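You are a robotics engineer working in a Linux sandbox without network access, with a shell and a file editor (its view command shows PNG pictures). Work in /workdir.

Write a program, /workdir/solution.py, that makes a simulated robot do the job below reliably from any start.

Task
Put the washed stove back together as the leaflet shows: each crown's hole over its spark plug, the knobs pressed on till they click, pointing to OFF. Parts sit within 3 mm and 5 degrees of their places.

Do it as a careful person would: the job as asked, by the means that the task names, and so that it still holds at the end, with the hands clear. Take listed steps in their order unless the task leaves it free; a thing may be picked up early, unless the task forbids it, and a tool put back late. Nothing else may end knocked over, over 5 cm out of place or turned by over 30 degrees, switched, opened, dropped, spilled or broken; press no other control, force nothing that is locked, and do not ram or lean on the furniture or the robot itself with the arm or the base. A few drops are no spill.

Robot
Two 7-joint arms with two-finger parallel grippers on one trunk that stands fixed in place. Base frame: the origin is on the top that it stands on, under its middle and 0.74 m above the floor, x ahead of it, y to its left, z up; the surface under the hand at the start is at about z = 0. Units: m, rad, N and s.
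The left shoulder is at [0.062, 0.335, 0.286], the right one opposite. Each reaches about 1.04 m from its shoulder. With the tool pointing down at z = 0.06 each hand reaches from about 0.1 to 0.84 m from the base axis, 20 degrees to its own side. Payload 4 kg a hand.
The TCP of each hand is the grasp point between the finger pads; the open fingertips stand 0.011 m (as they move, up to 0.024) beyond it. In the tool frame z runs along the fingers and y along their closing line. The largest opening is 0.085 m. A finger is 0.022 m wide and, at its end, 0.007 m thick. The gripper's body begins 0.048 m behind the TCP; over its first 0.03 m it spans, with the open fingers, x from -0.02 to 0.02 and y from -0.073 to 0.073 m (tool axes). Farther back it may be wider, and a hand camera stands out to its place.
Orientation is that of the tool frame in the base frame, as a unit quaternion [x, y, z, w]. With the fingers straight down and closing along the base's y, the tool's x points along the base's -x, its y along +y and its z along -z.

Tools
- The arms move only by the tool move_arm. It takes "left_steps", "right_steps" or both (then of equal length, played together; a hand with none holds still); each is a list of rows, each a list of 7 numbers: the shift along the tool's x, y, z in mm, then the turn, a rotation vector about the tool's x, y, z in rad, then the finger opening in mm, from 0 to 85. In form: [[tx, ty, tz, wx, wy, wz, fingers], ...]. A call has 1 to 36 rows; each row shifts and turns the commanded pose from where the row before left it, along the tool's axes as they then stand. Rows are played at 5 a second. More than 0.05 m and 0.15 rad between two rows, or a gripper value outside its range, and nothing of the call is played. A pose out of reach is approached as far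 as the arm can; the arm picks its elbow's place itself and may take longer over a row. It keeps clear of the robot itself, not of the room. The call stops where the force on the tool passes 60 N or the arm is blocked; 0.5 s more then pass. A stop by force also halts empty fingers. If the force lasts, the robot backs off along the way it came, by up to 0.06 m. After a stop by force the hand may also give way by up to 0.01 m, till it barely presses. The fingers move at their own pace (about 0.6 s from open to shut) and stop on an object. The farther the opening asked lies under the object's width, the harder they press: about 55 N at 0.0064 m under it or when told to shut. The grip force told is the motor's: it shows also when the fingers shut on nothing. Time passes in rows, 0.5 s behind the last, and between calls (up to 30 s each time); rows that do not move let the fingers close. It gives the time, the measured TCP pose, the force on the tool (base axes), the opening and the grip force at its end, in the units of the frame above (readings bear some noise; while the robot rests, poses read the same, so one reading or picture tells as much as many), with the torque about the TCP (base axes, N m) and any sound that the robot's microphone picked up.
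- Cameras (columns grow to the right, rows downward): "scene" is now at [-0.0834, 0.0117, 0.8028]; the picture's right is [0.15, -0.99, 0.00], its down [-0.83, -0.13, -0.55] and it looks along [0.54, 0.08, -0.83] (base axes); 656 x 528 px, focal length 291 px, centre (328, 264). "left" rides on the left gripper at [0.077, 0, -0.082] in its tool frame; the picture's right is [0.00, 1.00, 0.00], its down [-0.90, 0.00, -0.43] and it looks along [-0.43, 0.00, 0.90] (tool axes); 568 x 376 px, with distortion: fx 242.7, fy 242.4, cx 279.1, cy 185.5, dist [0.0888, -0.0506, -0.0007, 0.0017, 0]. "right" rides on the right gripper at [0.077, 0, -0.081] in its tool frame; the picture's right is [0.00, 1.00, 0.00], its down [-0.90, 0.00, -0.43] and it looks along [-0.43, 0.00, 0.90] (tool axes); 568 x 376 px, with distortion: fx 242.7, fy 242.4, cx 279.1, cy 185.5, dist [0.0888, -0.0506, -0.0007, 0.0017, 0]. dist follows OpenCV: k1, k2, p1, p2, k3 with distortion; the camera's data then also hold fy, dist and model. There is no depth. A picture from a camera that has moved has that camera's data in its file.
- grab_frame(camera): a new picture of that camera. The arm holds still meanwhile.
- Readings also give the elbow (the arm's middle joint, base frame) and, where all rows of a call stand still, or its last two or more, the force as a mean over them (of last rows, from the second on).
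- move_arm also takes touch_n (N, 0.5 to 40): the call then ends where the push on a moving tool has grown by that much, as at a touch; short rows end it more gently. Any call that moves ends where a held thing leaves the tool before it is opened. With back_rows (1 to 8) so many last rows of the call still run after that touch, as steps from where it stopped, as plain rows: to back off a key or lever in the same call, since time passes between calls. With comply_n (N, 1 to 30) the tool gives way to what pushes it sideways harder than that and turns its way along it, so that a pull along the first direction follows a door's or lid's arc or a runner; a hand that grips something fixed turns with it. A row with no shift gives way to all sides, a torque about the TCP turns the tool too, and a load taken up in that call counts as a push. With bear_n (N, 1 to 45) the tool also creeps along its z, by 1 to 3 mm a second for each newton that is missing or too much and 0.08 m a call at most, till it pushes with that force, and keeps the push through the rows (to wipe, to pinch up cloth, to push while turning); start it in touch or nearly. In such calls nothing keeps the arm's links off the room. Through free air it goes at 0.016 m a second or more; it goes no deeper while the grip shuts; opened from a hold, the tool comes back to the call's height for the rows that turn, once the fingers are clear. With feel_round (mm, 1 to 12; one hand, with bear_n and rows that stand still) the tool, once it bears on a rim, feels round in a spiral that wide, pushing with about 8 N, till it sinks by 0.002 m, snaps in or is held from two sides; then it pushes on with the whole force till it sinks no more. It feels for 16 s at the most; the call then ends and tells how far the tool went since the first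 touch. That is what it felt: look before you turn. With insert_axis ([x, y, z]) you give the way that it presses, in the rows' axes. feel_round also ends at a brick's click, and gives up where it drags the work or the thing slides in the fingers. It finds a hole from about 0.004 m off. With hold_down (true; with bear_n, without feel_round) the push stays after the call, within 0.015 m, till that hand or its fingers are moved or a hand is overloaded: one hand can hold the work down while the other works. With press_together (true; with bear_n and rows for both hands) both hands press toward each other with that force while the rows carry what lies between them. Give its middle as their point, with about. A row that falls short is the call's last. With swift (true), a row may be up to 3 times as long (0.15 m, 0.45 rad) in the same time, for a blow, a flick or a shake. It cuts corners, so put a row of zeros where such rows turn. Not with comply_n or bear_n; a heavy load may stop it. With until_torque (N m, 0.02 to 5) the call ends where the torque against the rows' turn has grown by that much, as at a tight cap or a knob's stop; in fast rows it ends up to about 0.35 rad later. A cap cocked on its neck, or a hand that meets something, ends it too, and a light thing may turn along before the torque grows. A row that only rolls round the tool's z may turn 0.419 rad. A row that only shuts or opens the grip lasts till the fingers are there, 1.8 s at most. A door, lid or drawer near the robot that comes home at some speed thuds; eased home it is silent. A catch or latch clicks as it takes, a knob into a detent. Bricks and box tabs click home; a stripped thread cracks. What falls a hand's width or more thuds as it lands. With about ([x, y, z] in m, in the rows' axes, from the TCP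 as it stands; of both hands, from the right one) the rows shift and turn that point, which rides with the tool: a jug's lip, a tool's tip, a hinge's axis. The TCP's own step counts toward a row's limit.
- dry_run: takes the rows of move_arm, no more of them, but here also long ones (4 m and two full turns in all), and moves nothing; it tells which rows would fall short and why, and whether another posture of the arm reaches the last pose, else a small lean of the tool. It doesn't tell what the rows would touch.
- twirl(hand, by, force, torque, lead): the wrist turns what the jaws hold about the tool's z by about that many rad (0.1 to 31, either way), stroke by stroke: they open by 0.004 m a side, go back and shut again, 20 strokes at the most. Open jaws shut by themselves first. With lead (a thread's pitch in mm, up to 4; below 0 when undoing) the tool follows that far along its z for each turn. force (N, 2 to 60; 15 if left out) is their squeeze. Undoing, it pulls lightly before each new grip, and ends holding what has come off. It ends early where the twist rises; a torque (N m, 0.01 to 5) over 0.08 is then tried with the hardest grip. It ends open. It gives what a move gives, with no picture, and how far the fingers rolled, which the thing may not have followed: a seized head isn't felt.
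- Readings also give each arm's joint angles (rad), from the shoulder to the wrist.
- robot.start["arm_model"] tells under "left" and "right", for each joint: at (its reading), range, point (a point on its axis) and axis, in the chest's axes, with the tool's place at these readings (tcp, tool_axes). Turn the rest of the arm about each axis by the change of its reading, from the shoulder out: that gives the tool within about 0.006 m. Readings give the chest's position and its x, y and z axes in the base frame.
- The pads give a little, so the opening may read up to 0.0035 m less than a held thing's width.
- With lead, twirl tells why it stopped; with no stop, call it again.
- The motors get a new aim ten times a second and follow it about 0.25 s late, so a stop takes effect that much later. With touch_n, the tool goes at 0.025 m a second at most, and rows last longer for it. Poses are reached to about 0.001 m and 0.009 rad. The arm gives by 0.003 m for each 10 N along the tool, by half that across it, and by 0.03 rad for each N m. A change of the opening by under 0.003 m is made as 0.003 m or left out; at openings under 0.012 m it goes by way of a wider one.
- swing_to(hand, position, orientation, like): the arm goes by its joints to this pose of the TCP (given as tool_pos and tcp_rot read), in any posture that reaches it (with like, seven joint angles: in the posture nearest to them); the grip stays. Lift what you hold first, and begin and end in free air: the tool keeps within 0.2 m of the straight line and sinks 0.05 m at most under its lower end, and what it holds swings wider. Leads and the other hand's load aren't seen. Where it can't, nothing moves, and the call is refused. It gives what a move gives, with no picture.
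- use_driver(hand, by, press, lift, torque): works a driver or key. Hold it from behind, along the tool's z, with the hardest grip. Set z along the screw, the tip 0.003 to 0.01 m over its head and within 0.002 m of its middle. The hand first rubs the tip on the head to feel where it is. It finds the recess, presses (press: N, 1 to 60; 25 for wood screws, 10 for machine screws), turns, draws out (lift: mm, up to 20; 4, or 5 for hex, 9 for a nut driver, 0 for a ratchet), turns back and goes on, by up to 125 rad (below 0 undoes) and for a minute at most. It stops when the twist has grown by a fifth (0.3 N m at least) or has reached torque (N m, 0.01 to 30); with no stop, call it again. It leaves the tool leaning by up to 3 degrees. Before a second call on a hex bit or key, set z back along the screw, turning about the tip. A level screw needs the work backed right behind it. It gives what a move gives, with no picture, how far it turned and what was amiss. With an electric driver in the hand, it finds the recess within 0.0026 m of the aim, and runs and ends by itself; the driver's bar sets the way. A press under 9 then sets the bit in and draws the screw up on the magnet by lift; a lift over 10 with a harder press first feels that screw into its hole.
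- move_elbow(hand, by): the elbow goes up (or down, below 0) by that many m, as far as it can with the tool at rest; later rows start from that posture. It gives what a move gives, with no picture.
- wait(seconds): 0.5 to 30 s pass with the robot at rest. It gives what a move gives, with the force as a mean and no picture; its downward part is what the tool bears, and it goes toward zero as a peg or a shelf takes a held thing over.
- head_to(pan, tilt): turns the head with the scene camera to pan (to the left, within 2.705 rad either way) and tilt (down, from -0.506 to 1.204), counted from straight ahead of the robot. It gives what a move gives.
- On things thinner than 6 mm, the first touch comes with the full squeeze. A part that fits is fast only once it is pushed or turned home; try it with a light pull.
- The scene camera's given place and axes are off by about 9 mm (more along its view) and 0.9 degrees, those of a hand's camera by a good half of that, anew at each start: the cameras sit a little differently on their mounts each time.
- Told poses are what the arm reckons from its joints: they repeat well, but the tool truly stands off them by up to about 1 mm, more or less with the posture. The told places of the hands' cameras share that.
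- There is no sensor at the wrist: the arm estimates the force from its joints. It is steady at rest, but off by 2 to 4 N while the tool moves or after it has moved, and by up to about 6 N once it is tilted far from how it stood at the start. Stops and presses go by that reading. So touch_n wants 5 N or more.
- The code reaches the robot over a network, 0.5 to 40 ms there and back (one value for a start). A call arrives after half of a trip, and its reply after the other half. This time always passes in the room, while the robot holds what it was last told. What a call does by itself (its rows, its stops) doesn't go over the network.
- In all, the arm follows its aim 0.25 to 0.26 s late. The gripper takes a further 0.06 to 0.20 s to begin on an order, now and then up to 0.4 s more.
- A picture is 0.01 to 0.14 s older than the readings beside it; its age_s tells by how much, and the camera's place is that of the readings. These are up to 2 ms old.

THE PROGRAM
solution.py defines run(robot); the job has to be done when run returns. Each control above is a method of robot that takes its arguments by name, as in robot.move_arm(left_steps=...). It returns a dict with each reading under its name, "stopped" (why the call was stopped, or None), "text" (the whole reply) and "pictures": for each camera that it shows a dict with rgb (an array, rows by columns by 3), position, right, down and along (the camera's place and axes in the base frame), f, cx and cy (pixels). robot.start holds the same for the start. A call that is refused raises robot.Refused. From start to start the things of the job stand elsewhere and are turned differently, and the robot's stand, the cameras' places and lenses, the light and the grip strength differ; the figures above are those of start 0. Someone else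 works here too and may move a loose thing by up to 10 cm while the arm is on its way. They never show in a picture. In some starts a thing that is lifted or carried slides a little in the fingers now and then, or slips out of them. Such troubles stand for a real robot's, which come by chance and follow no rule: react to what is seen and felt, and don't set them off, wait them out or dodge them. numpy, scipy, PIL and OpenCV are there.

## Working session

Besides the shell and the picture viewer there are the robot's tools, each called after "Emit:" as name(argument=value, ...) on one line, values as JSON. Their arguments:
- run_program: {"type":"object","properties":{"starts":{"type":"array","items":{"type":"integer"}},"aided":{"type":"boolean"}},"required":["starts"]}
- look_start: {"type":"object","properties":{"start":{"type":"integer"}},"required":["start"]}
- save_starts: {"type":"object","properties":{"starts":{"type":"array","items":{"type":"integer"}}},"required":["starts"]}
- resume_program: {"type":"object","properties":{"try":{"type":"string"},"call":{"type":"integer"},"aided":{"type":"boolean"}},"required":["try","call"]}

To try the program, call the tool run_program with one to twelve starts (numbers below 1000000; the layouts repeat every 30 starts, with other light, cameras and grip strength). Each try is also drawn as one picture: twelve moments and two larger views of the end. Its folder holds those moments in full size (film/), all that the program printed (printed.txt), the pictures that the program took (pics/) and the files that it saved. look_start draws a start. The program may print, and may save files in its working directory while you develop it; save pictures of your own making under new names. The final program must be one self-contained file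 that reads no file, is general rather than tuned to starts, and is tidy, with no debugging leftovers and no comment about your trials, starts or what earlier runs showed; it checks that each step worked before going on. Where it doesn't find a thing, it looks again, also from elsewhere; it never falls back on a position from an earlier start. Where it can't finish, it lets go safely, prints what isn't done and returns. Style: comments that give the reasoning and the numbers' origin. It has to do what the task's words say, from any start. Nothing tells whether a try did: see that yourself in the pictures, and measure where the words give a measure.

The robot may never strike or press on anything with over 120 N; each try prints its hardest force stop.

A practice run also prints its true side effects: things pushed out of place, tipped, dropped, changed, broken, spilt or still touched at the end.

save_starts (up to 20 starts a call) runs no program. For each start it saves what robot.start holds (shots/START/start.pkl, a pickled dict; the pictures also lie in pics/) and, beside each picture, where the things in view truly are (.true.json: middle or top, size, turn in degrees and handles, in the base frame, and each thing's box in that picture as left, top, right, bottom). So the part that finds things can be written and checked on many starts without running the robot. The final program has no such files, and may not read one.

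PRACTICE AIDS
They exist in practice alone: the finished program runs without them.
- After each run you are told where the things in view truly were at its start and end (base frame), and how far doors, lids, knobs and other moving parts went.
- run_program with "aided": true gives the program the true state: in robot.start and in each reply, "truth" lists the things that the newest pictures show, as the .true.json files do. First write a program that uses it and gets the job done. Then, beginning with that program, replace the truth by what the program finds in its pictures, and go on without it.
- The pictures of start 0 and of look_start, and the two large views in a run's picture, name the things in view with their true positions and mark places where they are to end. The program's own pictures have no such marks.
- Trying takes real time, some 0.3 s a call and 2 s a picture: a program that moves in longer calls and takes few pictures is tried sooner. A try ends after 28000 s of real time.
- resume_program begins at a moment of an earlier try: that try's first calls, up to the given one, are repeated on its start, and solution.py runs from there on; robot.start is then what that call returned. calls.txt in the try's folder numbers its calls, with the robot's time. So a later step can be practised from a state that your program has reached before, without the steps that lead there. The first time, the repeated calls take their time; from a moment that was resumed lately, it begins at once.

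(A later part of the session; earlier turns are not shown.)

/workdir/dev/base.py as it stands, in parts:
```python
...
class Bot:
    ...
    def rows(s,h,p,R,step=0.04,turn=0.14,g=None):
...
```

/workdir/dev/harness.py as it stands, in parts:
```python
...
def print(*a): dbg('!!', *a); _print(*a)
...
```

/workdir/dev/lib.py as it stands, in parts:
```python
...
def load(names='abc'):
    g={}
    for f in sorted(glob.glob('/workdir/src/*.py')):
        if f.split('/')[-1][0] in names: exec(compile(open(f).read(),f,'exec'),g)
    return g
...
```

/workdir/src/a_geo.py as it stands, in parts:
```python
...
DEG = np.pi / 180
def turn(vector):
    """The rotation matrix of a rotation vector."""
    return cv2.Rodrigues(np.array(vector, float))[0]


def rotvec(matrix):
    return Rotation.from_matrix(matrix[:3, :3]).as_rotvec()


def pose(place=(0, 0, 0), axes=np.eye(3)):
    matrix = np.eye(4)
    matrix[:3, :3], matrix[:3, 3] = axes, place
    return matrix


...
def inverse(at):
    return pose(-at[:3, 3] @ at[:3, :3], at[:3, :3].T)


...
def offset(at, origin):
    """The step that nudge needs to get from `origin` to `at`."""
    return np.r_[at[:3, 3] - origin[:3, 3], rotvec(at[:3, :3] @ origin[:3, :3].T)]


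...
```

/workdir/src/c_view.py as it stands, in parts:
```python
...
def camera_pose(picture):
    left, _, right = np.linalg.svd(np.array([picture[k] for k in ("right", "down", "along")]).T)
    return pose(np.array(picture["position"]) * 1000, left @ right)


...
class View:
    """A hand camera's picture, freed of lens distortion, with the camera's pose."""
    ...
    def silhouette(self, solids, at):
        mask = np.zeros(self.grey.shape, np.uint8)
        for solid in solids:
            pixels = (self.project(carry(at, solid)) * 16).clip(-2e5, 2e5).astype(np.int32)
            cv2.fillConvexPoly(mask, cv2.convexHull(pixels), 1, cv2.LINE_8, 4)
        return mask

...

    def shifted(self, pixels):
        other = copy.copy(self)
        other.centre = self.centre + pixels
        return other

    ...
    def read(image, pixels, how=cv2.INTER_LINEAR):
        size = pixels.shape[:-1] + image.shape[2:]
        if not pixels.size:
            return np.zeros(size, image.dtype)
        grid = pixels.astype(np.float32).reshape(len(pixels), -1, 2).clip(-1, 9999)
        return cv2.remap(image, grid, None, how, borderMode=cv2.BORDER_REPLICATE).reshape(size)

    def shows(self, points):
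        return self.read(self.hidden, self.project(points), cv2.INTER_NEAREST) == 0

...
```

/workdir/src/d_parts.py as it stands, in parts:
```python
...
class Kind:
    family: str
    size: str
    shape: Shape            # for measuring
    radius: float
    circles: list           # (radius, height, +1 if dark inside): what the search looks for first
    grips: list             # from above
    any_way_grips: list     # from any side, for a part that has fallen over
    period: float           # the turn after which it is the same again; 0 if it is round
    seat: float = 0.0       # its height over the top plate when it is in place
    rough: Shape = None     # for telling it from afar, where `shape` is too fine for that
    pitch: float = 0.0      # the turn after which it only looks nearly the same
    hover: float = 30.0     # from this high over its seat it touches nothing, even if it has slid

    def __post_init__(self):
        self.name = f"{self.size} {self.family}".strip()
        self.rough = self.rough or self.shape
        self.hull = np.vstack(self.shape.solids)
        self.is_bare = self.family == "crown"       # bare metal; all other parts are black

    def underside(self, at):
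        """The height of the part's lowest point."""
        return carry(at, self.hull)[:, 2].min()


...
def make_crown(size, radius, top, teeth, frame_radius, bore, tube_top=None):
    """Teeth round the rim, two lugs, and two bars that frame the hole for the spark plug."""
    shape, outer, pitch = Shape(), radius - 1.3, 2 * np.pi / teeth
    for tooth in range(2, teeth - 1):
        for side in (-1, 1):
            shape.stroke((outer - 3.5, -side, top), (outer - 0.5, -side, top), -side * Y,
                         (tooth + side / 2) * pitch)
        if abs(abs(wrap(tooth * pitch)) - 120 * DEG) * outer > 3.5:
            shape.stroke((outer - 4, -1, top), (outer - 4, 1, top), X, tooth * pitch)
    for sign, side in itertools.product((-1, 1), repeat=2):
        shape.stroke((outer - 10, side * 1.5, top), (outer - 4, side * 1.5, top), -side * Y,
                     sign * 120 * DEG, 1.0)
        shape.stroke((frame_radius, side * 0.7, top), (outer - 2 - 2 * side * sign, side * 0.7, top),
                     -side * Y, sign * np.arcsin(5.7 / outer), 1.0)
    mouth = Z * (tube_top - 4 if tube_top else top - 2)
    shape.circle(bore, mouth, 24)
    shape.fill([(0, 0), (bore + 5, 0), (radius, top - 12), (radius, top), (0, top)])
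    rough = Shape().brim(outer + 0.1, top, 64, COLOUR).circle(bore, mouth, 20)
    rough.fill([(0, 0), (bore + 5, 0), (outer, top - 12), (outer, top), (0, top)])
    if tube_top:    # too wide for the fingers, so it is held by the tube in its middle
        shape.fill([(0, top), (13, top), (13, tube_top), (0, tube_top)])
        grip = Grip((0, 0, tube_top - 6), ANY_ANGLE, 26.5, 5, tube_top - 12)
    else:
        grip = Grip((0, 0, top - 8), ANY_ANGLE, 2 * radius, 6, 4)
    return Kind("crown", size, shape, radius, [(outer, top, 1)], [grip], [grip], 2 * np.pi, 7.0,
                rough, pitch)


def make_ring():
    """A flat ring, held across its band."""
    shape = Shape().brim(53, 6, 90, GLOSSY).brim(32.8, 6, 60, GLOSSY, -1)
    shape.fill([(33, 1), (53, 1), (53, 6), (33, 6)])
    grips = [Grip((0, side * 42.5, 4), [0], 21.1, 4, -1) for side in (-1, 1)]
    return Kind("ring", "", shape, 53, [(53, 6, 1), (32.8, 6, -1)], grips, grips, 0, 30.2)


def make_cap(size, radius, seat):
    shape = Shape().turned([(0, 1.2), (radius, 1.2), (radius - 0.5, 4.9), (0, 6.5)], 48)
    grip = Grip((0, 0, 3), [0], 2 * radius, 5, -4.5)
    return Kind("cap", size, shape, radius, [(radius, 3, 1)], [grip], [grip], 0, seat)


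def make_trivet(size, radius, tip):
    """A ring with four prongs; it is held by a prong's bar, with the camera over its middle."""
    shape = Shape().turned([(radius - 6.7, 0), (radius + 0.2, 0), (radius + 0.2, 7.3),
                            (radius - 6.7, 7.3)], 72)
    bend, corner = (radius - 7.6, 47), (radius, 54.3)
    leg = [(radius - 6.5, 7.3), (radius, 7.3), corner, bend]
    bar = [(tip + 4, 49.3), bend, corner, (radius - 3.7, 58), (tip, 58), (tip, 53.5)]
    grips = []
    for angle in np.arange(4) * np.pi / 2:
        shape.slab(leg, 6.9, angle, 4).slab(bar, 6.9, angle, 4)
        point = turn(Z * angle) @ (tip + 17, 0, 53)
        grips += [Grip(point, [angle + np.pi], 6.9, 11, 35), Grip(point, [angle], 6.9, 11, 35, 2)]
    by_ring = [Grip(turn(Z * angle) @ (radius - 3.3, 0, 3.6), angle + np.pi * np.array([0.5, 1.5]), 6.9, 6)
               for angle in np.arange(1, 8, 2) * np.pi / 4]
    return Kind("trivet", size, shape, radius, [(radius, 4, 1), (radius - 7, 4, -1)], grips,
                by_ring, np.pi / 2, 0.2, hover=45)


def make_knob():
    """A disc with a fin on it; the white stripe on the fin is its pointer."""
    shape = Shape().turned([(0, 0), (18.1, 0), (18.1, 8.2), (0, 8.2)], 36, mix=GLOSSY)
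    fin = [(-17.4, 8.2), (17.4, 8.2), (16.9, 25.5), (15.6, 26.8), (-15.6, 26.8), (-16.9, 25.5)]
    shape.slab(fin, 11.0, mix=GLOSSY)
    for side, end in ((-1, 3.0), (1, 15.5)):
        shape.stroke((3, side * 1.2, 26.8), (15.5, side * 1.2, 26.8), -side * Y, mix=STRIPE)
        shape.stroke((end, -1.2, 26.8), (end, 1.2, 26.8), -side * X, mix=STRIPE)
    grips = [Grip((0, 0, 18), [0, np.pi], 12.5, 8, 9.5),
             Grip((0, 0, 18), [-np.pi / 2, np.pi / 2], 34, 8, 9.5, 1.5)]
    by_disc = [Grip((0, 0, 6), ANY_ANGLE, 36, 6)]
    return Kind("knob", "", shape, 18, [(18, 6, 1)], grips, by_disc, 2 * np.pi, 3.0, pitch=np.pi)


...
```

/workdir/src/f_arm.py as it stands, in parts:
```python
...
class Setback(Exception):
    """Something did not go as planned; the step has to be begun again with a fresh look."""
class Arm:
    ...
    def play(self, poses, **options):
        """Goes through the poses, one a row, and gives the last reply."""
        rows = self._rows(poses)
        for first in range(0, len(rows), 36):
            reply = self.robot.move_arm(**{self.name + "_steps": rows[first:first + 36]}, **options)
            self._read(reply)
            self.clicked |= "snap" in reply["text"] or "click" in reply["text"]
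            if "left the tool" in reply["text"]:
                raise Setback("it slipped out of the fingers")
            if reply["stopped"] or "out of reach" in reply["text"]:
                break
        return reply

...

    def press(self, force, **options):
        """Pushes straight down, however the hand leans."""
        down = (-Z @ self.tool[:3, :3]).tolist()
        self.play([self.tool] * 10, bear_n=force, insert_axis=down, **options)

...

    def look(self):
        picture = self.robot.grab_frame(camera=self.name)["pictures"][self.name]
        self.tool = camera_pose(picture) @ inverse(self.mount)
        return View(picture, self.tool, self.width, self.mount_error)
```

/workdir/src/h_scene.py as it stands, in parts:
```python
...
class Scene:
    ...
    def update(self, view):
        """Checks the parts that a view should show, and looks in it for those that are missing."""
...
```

```bash
cd /workdir/dev; python3 cmd.py 013_start6 | head -120 | sed -E 's/ +/ /g' | paste - - - 
```

```text
1 l move [-0.1 -0.4 0.7 -0.1 -0.1 0. ]	2 l swing [-0.2 0.3 -0.9 -0.1 -0. 0.2]	3 r move [-0.5 -0.3 0.2 -0.1 -0.1 -0. ]
4 r swing [-0.1 -0.1 -0.2 0. 0. -0.3]	5 l move [-0.2 -0.2 0.2 0.1 0. -0.1]	7 l move [ 0.6 -0.1 0.5 -0.2 0.1 0.1]
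9 l move [ 0. -0.7 -0.2 -0.1 -0.1 0. ]	11 l move [ 0.9 -0. -0.1 0.3 -0.2 -0.1]	13 l move [ 0.2 0.2 0.1 -0.1 -0.2 0.1]
15 l move [ 0.7 -0.2 -0.8 -0.2 0.1 -0.2]	17 l move [ 0.7 -0.1 -0.9 -0. 0.2 -0. ]	19 l move [ 0.3 -0.2 -0.3 0.1 0. -0.1]
21 l move [ 0.4 -0.3 -0.6 0.1 -0.2 -0. ]	22 r move [ 0.2 0.1 -0.4 -0.2 0.1 -0.1]	24 r move [ 0.6 0.1 -0.2 -0.2 0.2 -0.3]
26 r move [ 0.4 -0.2 -0.2 -0.1 -0.2 0.2]	28 r move [ 0.2 0.4 0.7 -0.1 0.1 0.1]	30 r move [ 0.5 -0.2 0.1 -0. -0.1 -0.3]
32 r move [ 0.7 -0.1 0.1 -0. -0. -0.2]	34 r move [-0.8 -0.2 0.2 0.2 0.2 -0.2]	36 r move [-0.5 -0.1 -0.2 0. 0.1 -0.3]
38 r move [-0.4 1. 0. -0.1 -0.2 -0.2]	41 r move [-0.3 -0.4 -0.3 0.2 0. -0.1]	43 r feel [-0.3 0.1 -0.1 0.1 -0. -0.2]
44 r grip [-0.3 0.1 0.1 0.1 -0. -0.2]	45 r move [-0.3 -0.4 -0.4 0.3 -0. 0.1]	47 r touch [ 0.3 0.4 -0. -0. -0.2 0.1]
48 r grip [ 0.3 0.4 -0. -0. -0.2 0.1]	49 r move [ 0.3 -0.1 0.2 -0. -0.2 0.1]	51 r move [-0.7 -0.2 0.9 0.1 0.2 0. ]
52 l move [-2.1 0. -3.2 0.1 -0.1 -0.3]	55 l move [-1.5 -0.3 -2.5 0.4 -0.2 -0.2]	57 l feel [-1.7 0.4 -2.5 0.4 -0. 0.1]
58 l grip [-1.4 0.1 -2.5 0.1 -0.1 -0.2]	59 l move [-1.2 -0.2 -1.8 0.2 -0. -0.2]	61 l touch [-0.5 -0.7 0. 0.1 -0.1 -0.3]
62 l grip [-0.5 -0.7 -0.1 0.1 -0.1 -0.3]	63 l move [-0.5 -0.5 0. 0.1 -0.1 -0.2]	65 l move [-0.2 -0.6 0.8 0.1 -0. 0.1]
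68 l move [-0.2 -0.6 0.4 0.1 -0.1 -0.2]	70 l feel [ 0.3 -0. 1. 0.1 -0.1 -0.4]	71 l grip [ 0.2 -0. 1. 0.1 -0.1 -0.4]
72 l move [-0.3 -0.9 0.2 -0. -0.2 -0.3]	74 l touch [-0.7 -0.3 0. -0. -0.3 -0.3]	75 l grip [-0.8 -0.3 0. -0. -0.3 -0.3]
76 l move [-0.5 -0.7 0.2 -0. -0.3 -0.3]	78 l move [-0.1 0.7 0.2 0.2 -0.2 -0. ]	81 l move [-0. 0.2 0.7 0. -0.1 0. ]
83 l feel [ 0.2 0.3 0.1 -0. 0.1 0. ]	84 l grip [ 0.2 0.3 0.1 -0. 0.1 0. ]	85 l move [-1. -0.7 -0.4 -0.1 -0.1 -0.2]
87 l touch [-0.8 -0.9 0. 0.3 -0.4 -0.3]	88 l touch [-0.4 -0.1 0. 0.3 -0.5 -0.2]	89 l grip [-0.6 -1.5 0.5 0.2 -0.5 -0.2]
90 l move [-1. -0.4 0.1 0.1 -0.2 -0.1]	92 l move [-1. -0.3 -0.3 -0. -0.3 -0.3]	94 l move [-1.1 -0.5 -0.4 0.2 -0.2 -0.2]
96 l move [-1.3 -0.5 1. 0.3 -0. -0.1]	98 l move [-1.8 -0.6 1.2 0.1 -0.4 0.1]	100 l move [-1. -0.5 0.7 0.2 -0.2 -0.2]
102 l move [-1. -0.4 1.1 0. -0.3 0. ]	104 l move [-1.7 -0.9 0.5 -0.1 -0.2 -0.3]	106 l move [-1.5 -0.9 0.5 0.2 -0.1 -0.2]
108 l move [-1. -0.8 1.2 0.2 0.1 0. ]	110 l move [-1.6 -1.4 1.1 0.3 -0.3 -0.3]	112 l move [-1.6 -1.5 0.7 0.4 -0.2 -0.1]
114 l move [-1.3 -0.9 1.4 0.2 -0.2 -0.1]	116 l move [-1.3 -1.4 1.9 0.3 -0.1 -0.2]	118 l move [-1.3 -1. 1. 0.1 0. -0.3]
120 l move [-1.5 -0.9 1.7 0.2 -0.3 0.1]	122 l move [-1.1 -1.6 1. 0.2 -0. -0.4]	125 l move [-0.9 -0.8 1.4 0.2 0. 0. ]
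127 l feel [-0.4 -0.7 1.9 0.4 -0. -0.1]	128 l grip [-0.7 -0.9 1.7 0.4 -0. -0.1]	129 l move [-0.8 -1.3 1.1 0.3 -0.2 -0.3]
131 l touch [-0.7 -0.3 0. 0.1 0.1 -0.2]	132 l touch [-0.3 -0.9 0. -0. -0.3 -0.2]	133 l grip [-0.3 -0.5 0.2 -0. -0.3 -0.2]
134 l move [-0.8 -1. 0. -0. -0.3 -0.1]	136 l move [-0.9 -0.1 1. 0.1 -0.1 -0.2]	139 l move [-0.6 -1.2 0.9 0.4 -0.1 -0.1]
141 l feel [-0.6 -0.9 0.9 0.3 -0.2 0. ]	142 l grip [-0.5 -1. 0.9 0.3 -0.3 0. ]	143 l move [-1.2 -0.5 0.3 0.2 -0.1 0.1]
145 l touch [-1. -1.3 0. 0.3 -0.2 0.1]	146 l touch [-0.6 -1.4 0. 0.4 -0.3 0. ]	147 l touch [-0.4 -1.3 0. 0.5 -0.3 -0. ]
148 l touch [-0.8 -1.3 0. 0.1 -0.3 -0. ]	149 l touch [-0.4 -1.3 0. 0.2 -0.4 -0.1]	150 l touch [-1.2 -0.8 0. 0.3 -0.5 -0.1]
151 l touch [-0.6 -0.6 0. 0.2 0.1 -0.2]	152 l touch [-0.2 -0.4 0. 0.3 0.1 -0.2]	153 l touch [-0.5 -1. 0. 0.4 0.2 -0.2]
154 l touch [-0.3 -1.4 0. 0. 0.1 -0.3]	155 l touch [-0.6 -0.5 -0. 0.2 -0.2 -0.3]	156 l touch [-0.2 -0. 0. 0.3 -0. -0.3]
157 l touch [-0.4 -1.1 0. 0.6 -0. -0.3]	158 l touch [-0.7 -0.3 0. 0.4 -0. -0.3]	159 l touch [-0.8 0.3 -0. 0.1 -0. -0.4]
160 l grip [-0.8 0.3 -0.1 0.1 -0. -0.4]	161 l move [-1.1 -0.8 0.2 0.2 -0. -0.4]	163 l move [-0.3 -0.5 1. 0.4 -0. 0. ]
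164 r move [-1.8 0.3 1.1 0.1 0.3 0.4]	167 r move [-1. -0.1 0.8 -0. 0.2 0.2]	169 r feel [-2.1 0.2 1. 0.1 0. 0.1]
170 r grip [-2. -0.2 1.1 0.1 0. 0.1]	171 r move [-1.6 0.1 0. 0.2 0.4 -0.1]	173 r touch [-1.2 0.4 -0. -0. 0.5 0.2]
174 r touch [-0.8 0.8 -0. 0.1 0.2 0. ]	175 r grip [-0.8 0.9 -0. 0.1 0.2 0. ]	176 r move [-0.4 0.7 -0.1 0.3 0.2 0. ]
178 r move [-0.8 1. 0.4 0.2 0.2 -0.2]	181 r move [-0.6 0.9 -0.1 -0. 0.2 0.1]	183 r feel [-1. 1. -0.1 -0.1 0.1 -0.2]
184 r grip [-0.9 1. -0.1 -0.1 0.1 -0.2]	185 r move [-0.6 1.1 0.1 0. -0.1 0.1]	187 r touch [-0.9 1.9 -0. 0.2 0.2 0.2]
188 r touch [-0. 1.6 -0. 0.1 0.3 0. ]	189 r touch [-0.4 1.3 -0. 0.1 0.4 -0.2]	190 r grip [-0.5 1.2 0.4 0.1 0.4 -0.2]Exception ignored on flushing sys.stdout:
BrokenPipeError: [Errno 32] Broken pipe
```

```bash
cd /workdir/dev; cat > cmd2.py <<'E'
import sys,pickle,numpy as np,re
from lib import load
G=load('ac'); globals().update({k:G[k] for k in('pose','turn','inverse','offset','DEG','camera_pose')})
from scipy.spatial.transform import Rotation as Ro
np.set_printoptions(suppress=True,precision=2,linewidth=200)
def meas(r,h): return pose(np.array(r[h+'_tool_pos'])*1000,Ro.from_quat(r[h+'_tcp_rot']).as_matrix())
R=pickle.load(open(f'/workdir/runs/{sys.argv[1]}/rec.pkl','rb'))
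mount={h:inverse(meas(R[0][2],h))@camera_pose(R[0][2]['pictures'][h]) for h in('left','right')}
print(R[46][2].keys(), R[46][2]['text'][:300], R[46][2]['pictures'], R[45][2]['right_tcp_rot'])
for i,(n,k,r) in enumerate(R):
    if n=='move_arm' and 'touch_n' in k and R[i-1][0]=='grab_frame' and r['stopped']:
        h='left' if 'left_steps' in k else 'right'; a=meas(R[i-2][2],h); c=camera_pose(R[i-1][2]['pictures'][h])@inverse(mount[h])
        o=offset(c,a); o[3:]/=DEG; P=c
        for w in k[h+'_steps']: P=P@pose(w[:3],turn(w[3:6]))
        e=offset(meas(r,h),P); e[3:]/=DEG
        print(i,h[0],'pic-vs-reply',o,'end',e)
E
python3 cmd2.py 013_start6
```

```text
dict_keys(['stopped', 'text', 'taken', 'truth', 'pictures']) taken {'right': {'position': array([ 0.45, -0.08,  0.21]), 'right': array([-0.38, -0.92, -0.  ]), 'down': array([-0.83,  0.34,  0.43]), 'along': array([-0.4 ,  0.17, -0.9 ]), 'f': 242.7, 'cx': 279.1, 'cy': 185.5, 'fy': 242.4, 'dist': array([ 0.09, -0.05, -0.  ,  0.  ,  0.  ]), 'model': 'radial', 'age_s': 0.031}} [0.981, -0.195, 0.0, -0.002]
47 r pic-vs-reply [-1.34  0.19 -0.04 -0.07 -0.05  0.02] end [ 1.89  0.52  7.59 -0.28 -0.07  0.03]
61 l pic-vs-reply [ 0.96  1.   -0.14 -0.02 -0.02  0.01] end [-0.32 -1.57  7.88 -0.03 -0.09 -0.17]
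74 l pic-vs-reply [ 1.24  0.23 -0.02  0.    0.05  0.07] end [-1.71  0.39 10.   -0.02 -0.15 -0.09]
87 l pic-vs-reply [ 1.2   0.31 -0.17  0.03  0.    0.03] end [-1.13 -0.48  9.8   0.41 -0.25 -0.12]
131 l pic-vs-reply [ 1.33  0.26 -0.24  0.11 -0.07  0.01] end [-1.37  0.59  9.64 -0.3   0.36  0.03]
145 l pic-vs-reply [ 1.1   0.26 -0.12  0.05 -0.05  0.05] end [-0.99 -1.19  9.46  0.08 -0.06 -0.04]
173 r pic-vs-reply [-0.89 -0.83  0.25  0.08  0.01  0.01] end [ 1.53  1.    9.78 -0.28  0.05  0.35]
187 r pic-vs-reply [-1.34 -0.51 -0.01  0.05  0.06 -0.02] end [ 0.97  1.19 10.44  0.11  0.21  0.17]
202 r pic-vs-reply [-1.13 -0.69 -0.    0.04  0.13  0.01] end [ 1.28  1.11  8.06  0.09 -0.02  0.25]
215 r pic-vs-reply [-1.12 -0.63 -0.   -0.02  0.03 -0.02] end [ 1.26  1.14  7.94 -0.16  0.29  0.4 ]
229 l pic-vs-reply [ 1.27 -0.21 -0.31 -0.04 -0.06  0.04] end [-1.71  0.31  8.17  0.13 -0.08 -0.28]
259 l pic-vs-reply [ 1.1   0.08  0.31 -0.01  0.01  0.02] end [-0.98 -0.23  8.21  0.18  0.02  0.32]
274 l pic-vs-reply [ 0.32 -0.05 -0.01 -0.11  0.02  0.02] end [-0.27 -0.55  8.74 -0.07  0.15  0.05]
290 r pic-vs-reply [-1.53  0.07  0.14 -0.   -0.   -0.07] end [ 1.42 -0.1  15.95 -0.07 -0.12  0.04]
```

```bash
cd /workdir/dev; cat > cmd3.py <<'E'
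import sys,pickle,numpy as np,re
from lib import load
G=load('ac'); globals().update({k:G[k] for k in('pose','turn','inverse','offset','DEG','camera_pose')})
from scipy.spatial.transform import Rotation as Ro
np.set_printoptions(suppress=True,precision=2,linewidth=200)
def meas(r,h): return pose(np.array(r[h+'_tool_pos'])*1000,Ro.from_quat(r[h+'_tcp_rot']).as_matrix())
for run in sys.argv[1:]:
  R=pickle.load(open(f'/workdir/runs/{run}/rec.pkl','rb'))
  mount={h:inverse(meas(R[0][2],h))@camera_pose(R[0][2]['pictures'][h]) for h in('left','right')}
  print(run,[mount[h][:3,3] for h in mount])
  A={'left':[],'right':[]}
  for i,(n,k,r) in enumerate(R):
    if n=='grab_frame' and R[i-1][0]=='move_arm':
        h=k['camera']; a=meas(R[i-1][2],h); c=camera_pose(r['pictures'][h])@inverse(mount[h])
        o=offset(inverse(a)@c,np.eye(4)); o[3:]/=DEG; A[h].append([*o,R[i-1][2][h+'_gripper_width']*1000,R[i-1][2][h+'_finger_force']])
  for h in A:
    a=np.array(A[h]); 
    for nm,m in(('open',a[:,7]<10),('hold',a[:,7]>=10)): print(h,nm,m.sum(),a[m].mean(0),a[m].std(0))
  if len(sys.argv)==2: print(np.array(A['left'])[:40]); print(R[45][2]['pictures'].keys(), R[0][2]['pictures']['left']['position'].tolist(), R[46][2]['pictures']['right']['position'].tolist(),R[46][2]['pictures']['right']['right'].tolist())
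E
python3 cmd3.py 013_start6; python3 cmd3.py 013_start17 010_start1 010_start3
```

```text
013_start6 [array([ 76.4,   0.2, -81.3]), array([ 77.8 ,   0.06, -80.7 ])]
left open 52 [ 0.86 -0.44  0.08  0.02  0.01 -0.02 67.8   0.05] [ 0.46  0.43  0.19  0.05  0.04  0.05 24.56  0.06]
left hold 8 [ 0.89 -0.55  0.08  0.03  0.01 -0.03 22.8  60.65] [ 0.47  0.29  0.18  0.06  0.03  0.02 12.06  0.21]
right open 27 [-1.33 -0.2  -0.09  0.01  0.02 -0.   68.    0.05] [ 0.25  0.39  0.15  0.05  0.05  0.04 24.93  0.07]
right hold 6 [-1.32 -0.17  0.    0.03  0.    0.01 32.57 60.33] [ 0.1   0.27  0.1   0.05  0.05  0.03 23.85  0.52]
[[ 1.34 -0.34 -0.08  0.02  0.04  0.01 85.1   0.1 ]
 [ 0.82 -0.78  0.33  0.06  0.03 -0.04 85.1   0.1 ]
 [ 1.03 -0.76  0.35 -0.02 -0.01 -0.01 85.1   0.  ]
 [ 0.87 -0.72  0.16 -0.05  0.04 -0.04 85.1   0.  ]
 [ 0.33 -0.93 -0.01  0.03 -0.07 -0.04 85.1   0.  ]
 [ 0.13 -0.6   0.07  0.02 -0.01 -0.11 85.1   0.1 ]
 [ 1.08 -0.43  0.21  0.06  0.01  0.09 85.1   0.  ]
 [ 1.23  0.08  0.22  0.01 -0.06  0.01 85.1   0.1 ]
 [ 0.85 -1.   -0.07 -0.09  0.01 -0.08 85.1   0.1 ]
 [-0.22 -0.58  0.04  0.07  0.07 -0.08 61.2   0.1 ]
 [ 1.27 -0.56  0.14 -0.03  0.01 -0.01 47.1  60.9 ]
 [ 1.06 -0.15 -0.14  0.11 -0.    0.07 61.6   0.1 ]
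 [ 1.22 -0.3  -0.   -0.02 -0.07 -0.06 85.1   0.1 ]
 [ 1.35 -0.19  0.03  0.07 -0.02 -0.11 40.9   0.2 ]
 [ 1.05 -0.69  0.02 -0.02 -0.04 -0.07 26.8  60.5 ]
 [ 0.83 -0.56 -0.1   0.02 -0.06 -0.04 40.9   0.  ]
 [ 1.35  0.02 -0.01 -0.04  0.06 -0.01 85.1   0.  ]
 [ 1.31  0.06  0.23  0.09  0.05 -0.02 35.5   0.1 ]
 [ 0.84 -0.91  0.18  0.02 -0.01 -0.03 21.3  60.4 ]
 [ 1.06 -0.82 -0.18 -0.08  0.01 -0.05 35.5   0.1 ]
 [ 1.57 -0.28  0.12  0.1  -0.02  0.04 84.7   0.1 ]
 [-0.07 -0.54  0.02  0.07  0.07 -0.01 84.7   0.  ]
 [ 0.65  0.57  0.17  0.12  0.06 -0.01 84.7   0.  ]
 [ 1.28 -0.67  0.19 -0.06  0.01  0.07 84.7   0.  ]
 [ 0.41 -0.69  0.05  0.07 -0.01 -0.06 84.7   0.  ]
 [ 1.16  0.48  0.57  0.    0.08  0.04 84.7   0.  ]
 [ 1.15 -0.89 -0.27  0.08 -0.03 -0.05 84.7   0.  ]
 [ 0.37 -0.74  0.05  0.03  0.06  0.07 84.7   0.  ]
 [ 0.98  0.08  0.2   0.04  0.02  0.02 84.7   0.  ]
 [ 1.1  -0.73  0.31 -0.05  0.03 -0.02 84.7   0.  ]
 [ 0.2  -0.86 -0.13 -0.07 -0.01  0.05 84.7   0.  ]
 [ 0.91  0.14  0.23 -0.03  0.01 -0.04 84.7   0.1 ]
 [ 0.96 -0.95  0.31  0.   -0.01 -0.11 84.7   0.  ]
 [ 0.27 -0.97 -0.07  0.04  0.09  0.01 84.7   0.  ]
 [ 0.94  0.37  0.42  0.02 -0.02  0.05 84.7   0.1 ]
 [ 0.25 -1.1   0.19  0.03  0.02 -0.05 84.7   0.2 ]
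 [ 0.81 -0.79  0.1   0.04  0.04 -0.05 35.2   0.  ]
 [ 1.19 -0.66  0.24  0.13  0.03 -0.01 21.7  61.  ]
 [ 0.89 -0.48  0.17  0.04 -0.01  0.05 34.8   0.1 ]
 [ 1.35  0.09 -0.05 -0.02  0.   -0.01 85.1   0.1 ]]
dict_keys([]) [0.3749, 0.0864, 0.3675] [0.4502, -0.0768, 0.212] [-0.3814, -0.9244, -0.0031]
013_start17 [array([ 77.06,  -0.85, -81.25]), array([ 76.8,   0.5, -80.3])]
left open 31 [-0.12  1.04  0.19  0.04  0.   -0.02 66.02  0.08] [ 0.48  0.43  0.23  0.06  0.05  0.05 25.04  0.06]
left hold 6 [ 0.06  1.28  0.14  0.05 -0.03  0.   26.92 50.68] [ 0.09  0.64  0.11  0.07  0.03  0.03 17.32  0.36]
right open 34 [ 0.57 -0.88 -0.28  0.13  0.01 -0.01 65.59  0.05] [ 0.42  0.5   0.21  0.06  0.05  0.04 25.96  0.06]
right hold 7 [ 0.66 -1.03 -0.26  0.17  0.02  0.   27.83 50.59] [ 0.46  0.43  0.07  0.05  0.07  0.04 21.12  0.27]
010_start1 [array([ 76.6,   0.6, -81.3]), array([ 77.44,  -0.66, -80.66])]
left open 44 [ 0.3  -1.15  0.17 -0.09 -0.06  0.04 66.91  0.07] [ 0.75  0.41  0.26  0.05  0.07  0.05 23.52  0.08]
left hold 9 [ 0.15 -1.52  0.2  -0.1  -0.03  0.04 28.46 41.76] [ 0.46  0.33  0.23  0.03  0.06  0.03 12.88  0.29]
right open 32 [-1.29  0.95 -0.02 -0.06 -0.15  0.04 68.2   0.05] [ 0.5   0.63  0.19  0.06  0.06  0.05 25.2   0.06]
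right hold 7 [-0.98  1.08 -0.1  -0.08 -0.15  0.07 33.76 41.67] [ 0.97  0.34  0.15  0.04  0.05  0.02 22.01  0.26]
010_start3 [array([ 75.8 ,  -0.21, -80.8 ]), array([ 77.74,   0.6 , -80.36])]
left open 32 [ 1.71  0.16 -0.31  0.05 -0.01 -0.02 69.07  0.07] [ 0.51  0.74  0.24  0.05  0.05  0.05 22.09  0.07]
left hold 7 [ 1.94 -0.32 -0.27  0.03 -0.02 -0.05 25.2  56.71] [ 0.21  0.5   0.09  0.04  0.04  0.05 13.75  0.18]
right open 39 [-1.27 -1.18 -0.22 -0.01 -0.1   0.02 65.7   0.05] [ 0.56  0.44  0.19  0.04  0.05  0.04 26.63  0.05]
right hold 10 [-1.36 -1.32 -0.23  0.01 -0.09 -0.01 24.15 56.49] [ 0.36  0.33  0.15  0.04  0.05  0.04 21.26  0.44]
```

```bash
cd /workdir/dev; cat > cmd4.py <<'E'
import sys,pickle,numpy as np,re
from lib import load
G=load('ac'); globals().update({k:G[k] for k in('pose','turn','inverse','offset','DEG','camera_pose','rotvec')})
from scipy.spatial.transform import Rotation as Ro
np.set_printoptions(suppress=True,precision=2,linewidth=200)
def meas(r,h): return pose(np.array(r[h+'_tool_pos'])*1000,Ro.from_quat(r[h+'_tcp_rot']).as_matrix())
for run in sys.argv[1:]:
  R=pickle.load(open(f'/workdir/runs/{run}/rec.pkl','rb'))
  for h in('left','right'):
    P=[(meas(R[0][2],h),camera_pose(R[0][2]['pictures'][h]))]+[(meas(R[i-1][2],h),camera_pose(r['pictures'][h])) for i,(n,k,r) in enumerate(R) if n=='grab_frame' and R[i-1][0]=='move_arm' and k['camera']==h]
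    Rm=Ro.from_matrix([t[:3,:3].T@c[:3,:3] for t,c in P]).mean().as_matrix()
    A=np.vstack([np.c_[c[:3,:3]@Rm.T,np.eye(3)] for t,c in P]); y=np.concatenate([c[:3,3]-t[:3,3] for t,c in P])
    x=np.linalg.lstsq(A,y,rcond=None)[0]; res=(y-A@x).reshape(-1,3)
    rr=np.array([rotvec(c[:3,:3]@Rm.T@t[:3,:3].T)/DEG for t,c in P])
    print(run,h,'m',x[:3],'b',x[3:],'res',res.std(0),'first',res[0],'rot',rr.mean(0),rr.std(0),'Rm',Ro.from_matrix(Rm).as_rotvec()/DEG)
E
python3 cmd4.py 013_start6 013_start17 010_start1 010_start3 010_start4 010_start5
```

```text
013_start6 left m [ 76.9    0.03 -81.71] b [ 0.68  0.25 -0.49] res [0.15 0.16 0.18] first [-0.17 -0.08  0.09] rot [-0.    0.01  0.  ] [0.05 0.04 0.05] Rm [-19.99 -19.98  88.33]
013_start6 right m [ 76.9    0.07 -81.58] b [-0.63  0.   -0.79] res [0.13 0.14 0.14] first [-0.25 -0.   -0.06] rot [-0.01  0.    0.  ] [0.05 0.04 0.04] Rm [-20.   -20.01  88.33]
013_start17 left m [ 76.95  -0.02 -81.5 ] b [-0.15 -0.7  -0.39] res [0.14 0.17 0.19] first [ 0.03 -0.09  0.13] rot [ 0.05  0.01 -0.  ] [0.04 0.04 0.05] Rm [-19.98 -20.02  88.42]
013_start17 right m [ 76.8    0.08 -81.33] b [ 0.31  0.8  -0.78] res [0.16 0.18 0.14] first [-0.29 -0.21 -0.23] rot [ 0.03 -0.   -0.01] [0.05 0.05 0.04] Rm [-19.93 -20.02  88.42]
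010_start1 left m [ 76.93  -0.07 -81.49] b [ 0.35  0.95 -0.46] res [0.17 0.15 0.16] first [-0.1  -0.36  0.2 ] rot [-0.03  0.03  0.  ] [0.05 0.05 0.05] Rm [-20.04 -19.95  88.35]
010_start1 right m [ 76.98  -0.02 -81.61] b [-0.65 -0.78 -1.16] res [0.17 0.15 0.13] first [-0.02  0.11  0.01] rot [-0.03  0.03  0.  ] [0.05 0.06 0.04] Rm [-20.04 -20.01  88.34]
010_start3 left m [ 76.82  -0.03 -81.75] b [ 1.08 -0.23 -0.71] res [0.15 0.19 0.14] first [-0.07  0.08 -0.26] rot [ 0.02  0.01 -0.  ] [0.04 0.04 0.05] Rm [-20.   -19.97  88.34]
010_start3 right m [ 76.95   0.01 -81.48] b [-0.85  0.48 -1.03] res [0.11 0.16 0.15] first [-0.08  0.13 -0.23] rot [0.01 0.01 0.  ] [0.04 0.05 0.04] Rm [-20.   -20.    88.36]
010_start4 left m [ 76.94  -0.08 -81.49] b [ 0.49 -1.18 -0.5 ] res [0.14 0.14 0.14] first [ 0.01  0.21 -0.22] rot [-0.03  0.03 -0.  ] [0.05 0.05 0.04] Rm [-20.02 -19.99  88.41]
010_start4 right m [ 78.61  -0.06 -80.61] b [-0.2  1.  -1.1] res [0.16 0.19 0.18] first [ 0.11  0.11 -0.21] rot [-0.02  0.02  0.  ] [0.04 0.05 0.05] Rm [-20.03 -20.02  88.38]
010_start5 left m [ 76.87   0.01 -81.28] b [ 0.81  0.82 -0.27] res [0.14 0.15 0.15] first [-0.12  0.19  0.1 ] rot [ 0.03 -0.02  0.  ] [0.05 0.05 0.05] Rm [-19.95 -20.    88.39]
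010_start5 right m [ 76.89   0.   -81.5 ] b [-0.84 -0.36 -1.03] res [0.14 0.14 0.16] first [ 0.01 -0.1   0.31] rot [ 0.02 -0.02 -0.  ] [0.05 0.04 0.04] Rm [-19.94 -20.    88.38]
```

```bash
cd /workdir; cat > dev/slips.py <<'E'
import sys,pickle,numpy as np,glob
np.set_printoptions(suppress=True,precision=0,linewidth=200)
for f in sorted(sum([glob.glob(f'/workdir/runs/{p}_*/rec.pkl') for p in sys.argv[1:]],[])):
    R=pickle.load(open(f,'rb'))
    for i,(n,k,r) in enumerate(R):
        if n=='move_arm' and isinstance(r,dict) and 'left the tool' in r['text']:
            h='left' if 'left_steps' in k else 'right'
            prev=next(x[2] for x in R[i-1::-1] if x[0]=='move_arm' and h+'_steps' in x[1])
            ex=[l[:40] for l in r['text'].split('\n') if l.startswith(('stopped','heard','INJ'))]
            print(f.split('/')[-2],i,h,'rows',len(k[h+'_steps']),'from',np.array(prev[h+'_tool_pos'])*1000,'w',round(prev[h+'_gripper_width']*1000,1),'at',np.array(r[h+'_tool_pos'])*1000,'dt',round(r['t']-prev['t'],1),ex)
E
python3 dev/slips.py 007 008 009 010 011 012 013; grep -h -A3 'slipped' runs/010*/log.txt | cut -c1-200 | head -40
```

```text
010_start1 87 left rows 22 from [306. 479.  41.] w 21.5 at [306. 479. 112.] dt 1.2 ['stopped in row 4 (left hand): the held t']
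010_start1 177 right rows 22 from [ 457. -216.   73.] w 6.9 at [ 457. -216.  157.] dt 1.1 ['stopped in row 4 (right hand): the held ']
010_start2 115 left rows 21 from [275. -88.  33.] w 53.6 at [275. -88. 120.] dt 1.5 ['stopped in row 5 (left hand): the held t']
010_start2 231 right rows 36 from [ 219. -306.   41.] w 13.2 at [ 283. -240.  180.] dt 2.7 ['heard: thud', 'stopped in row 11 (right hand): the held']
010_start3 150 right rows 20 from [ 482. -349.   77.] w 6.9 at [ 481. -349.  158.] dt 1.2 ['stopped in row 4 (right hand): the held ']
010_start4 85 left rows 24 from [265. 558.  40.] w 21.6 at [368. 466. 151.] dt 2.8 ['heard: thud', 'stopped in row 12 (left hand): the held ']
!! ring: it slipped out of the fingers
#88 move_arm l t140.1 n2  [305.8 478.6 111.7] F [0.7, -0.3, 0.2] w 34.7 q [-38, 17, -8, 132, 5, 31, -4] ["left joints allow a turn about the tool's z of: [4.712, -4.712]"]
#89 move_arm l t141.4 n4  [305.4 478.7 162.4] F [-0.1, 2.5, 0.1] w 34.7 q [-39, 10, -9, 127, 2, 43, -1] ["left joints allow a turn about the tool's z of: [4.712, -3.142]"]
#90 move_arm l t143.1 n3  [358.4 509.9 207.5] F [0.4, -0.2, 1.8] w 85.1 q [-38, 13, -8, 112, 2, 55, -2] ["left joints allow a turn about the tool's z of: [4.363, -3.142]"]
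--
!! small trivet: it slipped out of the fingers
#178 move_arm r t281.8 n2  [ 456.6 -215.9  157. ] F [-0.9, 1.2, -0.3] w 20.8 q [8, 25, -12, 106, 7, 49, 7] ["right joints allow a turn about the tool's z of: [4.363, -4.014]"]
#179 move_arm r t283.1 n4  [ 456.6 -215.7  207.6] F [-0.4, 1.4, -1.2] w 20.8 q [7, 21, -12, 102, 5, 58, 8] ["right joints allow a turn about the tool's z of: [4.538, -4.014]"]
#180 move_arm r t284.3 n3  [ 514.2 -199.2  207.4] F [-1.9, 1.3, 1.1] w 85.1 q [10, 28, -9, 89, 5, 63, -3] ["right joints allow a turn about the tool's z of: [4.014, -4.014]"]
--
!! small cap: it slipped out of the fingers
#116 move_arm l t194.1 n2  [275.  -87.7 119.7] F [0.9, -0.2, 0.1] w 68.0 q [39, 40, -37, 97, 29, 54, -28] ["left joints allow a turn about the tool's z of: [4.014, -3.84]"]
#117 move_arm l t195.4 n4  [274.9 -87.  169.7] F [1.9, 0.9, -0.9] w 68.0 q [37, 36, -40, 93, 25, 61, -25] ["left joints allow a turn about the tool's z of: [4.014, -3.84]"]
#118 move_arm l t197.2 n3  [ 300.7 -143.4  207.6] F [1.5, 1.2, 0.8] w 85.3 q [42, 41, -39, 76, 25, 73, -19] ["left joints allow a turn about the tool's z of: [3.84, -3.84]"]
--
!! knob: it slipped out of the fingers
#232 move_arm r t384.2 n2  [ 283.2 -240.5  180.4] F [0.2, -0.8, -0.4] w 26.7 q [1, 13, -12, 122, -7, 61, -2] ["right joints allow a turn about the tool's z of: [3.142, -4.887]"]
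#233 move_arm r t385.5 n4  [ 283.5 -240.3  230.4] F [0.4, -0.2, 1.0] w 26.7 q [0, 8, -12, 116, -8, 71, -3] ["right joints allow a turn about the tool's z of: [2.967, -3.142]"]
  PLAN knob 29 c1.5 right pitch 0 w12.5 roll 92->-60 goal [280.8 57.7 67.5 h0.9 t0.1] 
--
!! medium trivet: it slipped out of the fingers
#151 move_arm r t244.2 n2  [ 480.9 -348.9  158.7] F [0.5, -0.3, 0.0] w 20.7 q [-5, 28, 2, 99, -6, 58, -6] ["right joints allow a turn about the tool's z of: [4.014, -4.363]"]
#152 move_arm r t245.5 n4  [ 481.1 -348.9  208.5] F [0.6, 1.0, 0.5] w 20.7 q [-4, 25, 2, 95, -5, 66, -6] ["right joints allow a turn about the tool's z of: [3.84, -4.363]"]
#153 move_arm r t246.7 n3  [ 540.5 -349.5  209.3] F [0.4, 0.0, -1.4] w 84.9 q [-2, 28, 0, 88, 0, 64, 1] ["right joints allow a turn about the tool's z of: [4.014, -4.014]"]
--
!! ring: it slipped out of the fingers
#86 move_arm l t147.2 n2  [368.2 466.2 150.5] F [1.1, 0.4, -0.4] w 34.8 q [-30, 17, -8, 120, 3, 43, 0] ["left joints allow a turn about the tool's z of: [4.363, -4.538]"]
#87 move_arm l t148.5 n4  [368.5 466.  200.4] F [0.6, -0.2, -0.8] w 34.8 q [-31, 12, -8, 115, 2, 53, 1] ["left joints allow a turn about the tool's z of: [4.363, -3.316]"]
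#88 move_arm l t150.2 n3  [424.5 489.8 207.9] F [0.6, 1.2, -0.4] w 85.2 q [-29, 19, -7, 104, 2, 58, -2] ["left joints allow a turn about the tool's z of: [4.189, -4.189]"]
```

```bash
cd /workdir; cp -r src dev/src_013; python3 - <<'E'
import re
def sub(f,a,b,n=1):
    s=open('src/'+f).read(); assert s.count(a)==n,(f,a,s.count(a)); open('src/'+f,'w').write(s.replace(a,b))
# --- arm: one reckoning for tool and camera
sub('f_arm.py','''    def look(self):
        picture = self.robot.grab_frame(camera=self.name)["pictures"][self.name]
        self.tool = camera_pose(picture) @ inverse(self.mount)
        return View(picture, self.tool, self.width, self.mount_error)
''','''    def look(self):
        """A new view. The told places of camera and tool disagree by about 1 mm, and moves go
        by the tool's, so the camera's place is reckoned from that too."""
        picture = self.robot.grab_frame(camera=self.name)["pictures"][self.name]
        place = (self.tool @ self.mount)[:3, 3] / 1000
        return View({**picture, "position": place}, self.tool, self.width, self.mount_error)
''')
sub('f_arm.py','''            reply = self.robot.move_arm(**{self.name + "_steps": rows[first:first + 36]}, **options)
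''','''            try:
                reply = self.robot.move_arm(**{self.name + "_steps": rows[first:first + 36]},
                                            **options)
            except self.robot.Refused as refusal:
                raise Setback(f"a move was refused: {refusal}") from refusal
''')
sub('f_arm.py','''    def press(self, force, **options):''','''    def press(self, force):''')
sub('f_arm.py','''bear_n=force, insert_axis=down, **options)''','''bear_n=force, insert_axis=down)''')
# --- kinds: ledge
sub('d_parts.py','''    rough: Shape = None ''','''    ledge: float = 8.0      # how much higher it stands when it just misses that place
    rough: Shape = None ''')
sub('d_parts.py','''[grip], [grip], 2 * np.pi, 7.0,
                rough, pitch)''','''[grip], [grip], 2 * np.pi,
                seat=7.5, rough=rough, pitch=pitch)''')
sub('d_parts.py','''grips, grips, 0, 30.2)''','''grips, grips, 0,
                seat=30.2, ledge=1.7)''')
sub('d_parts.py','''[grip], [grip], 0, seat)''','''[grip], [grip], 0, seat, ledge=1.7)''')
sub('d_parts.py','''by_ring, np.pi / 2, 0.2, hover=45)''','''by_ring, np.pi / 2, seat=0.2, ledge=2.8, hover=45)''')
sub('d_parts.py','''grips, by_disc, 2 * np.pi, 3.0, pitch=np.pi)''','''grips, by_disc, 2 * np.pi, seat=3.0,
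                pitch=np.pi)''')
# --- view: outlines only
sub('c_view.py','''    def shifted(self, pixels):''','''    def without_outlines(self, *bodies):
        """This view less the outlines of these (solids, pose), so that what lies on them shows."""
        rest = copy.copy(self)
        for solids, at in bodies:
            body = self.silhouette(solids, at)
            rest.hidden = rest.hidden | cv2.morphologyEx(body, cv2.MORPH_GRADIENT, None)
        return rest

    def shifted(self, pixels):''')
E
python3 - <<'E'
import pickle
R=pickle.load(open('/workdir/runs/013_start6/rec.pkl','rb'))
for t in R[0][2]['truth']: print(t['name'],t['centre'],t['size'])
E
```

```text
table stove [0.356, 0.088, 0.045] [0.41, 0.276, 0.09]
stove ring [0.269, 0.519, 0.019] [0.106, 0.106, 0.008]
large stove crown [0.342, 0.396, 0.027] [0.1, 0.1, 0.038]
centre stove cap [0.523, 0.403, 0.018] [0.033, 0.033, 0.006]
large trivet [0.525, 0.574, 0.035] [0.146, 0.146, 0.058]
small stove crown [0.365, -0.19, 0.019] [0.047, 0.047, 0.022]
small stove cap [0.275, -0.19, 0.018] [0.054, 0.054, 0.006]
small trivet [0.485, -0.2, 0.037] [0.096, 0.096, 0.058]
medium stove crown [0.365, -0.275, 0.02] [0.055, 0.055, 0.024]
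medium stove cap [0.275, -0.28, 0.018] [0.06, 0.06, 0.006]
medium trivet [0.496, -0.374, 0.037] [0.12, 0.12, 0.058]
stove knob [0.227, 0.365, 0.022] [0.036, 0.036, 0.027]
stove knob [0.376, -0.407, 0.018] [0.036, 0.036, 0.027]
stove knob [0.235, -0.383, 0.022] [0.036, 0.036, 0.027]
stove leaflet [0.64, 0.09, 0.133] [0.42, 0.193, 0.265]
teal trivet board [0.385, -0.27, 0.009] [0.25, 0.33, 0.017]
```

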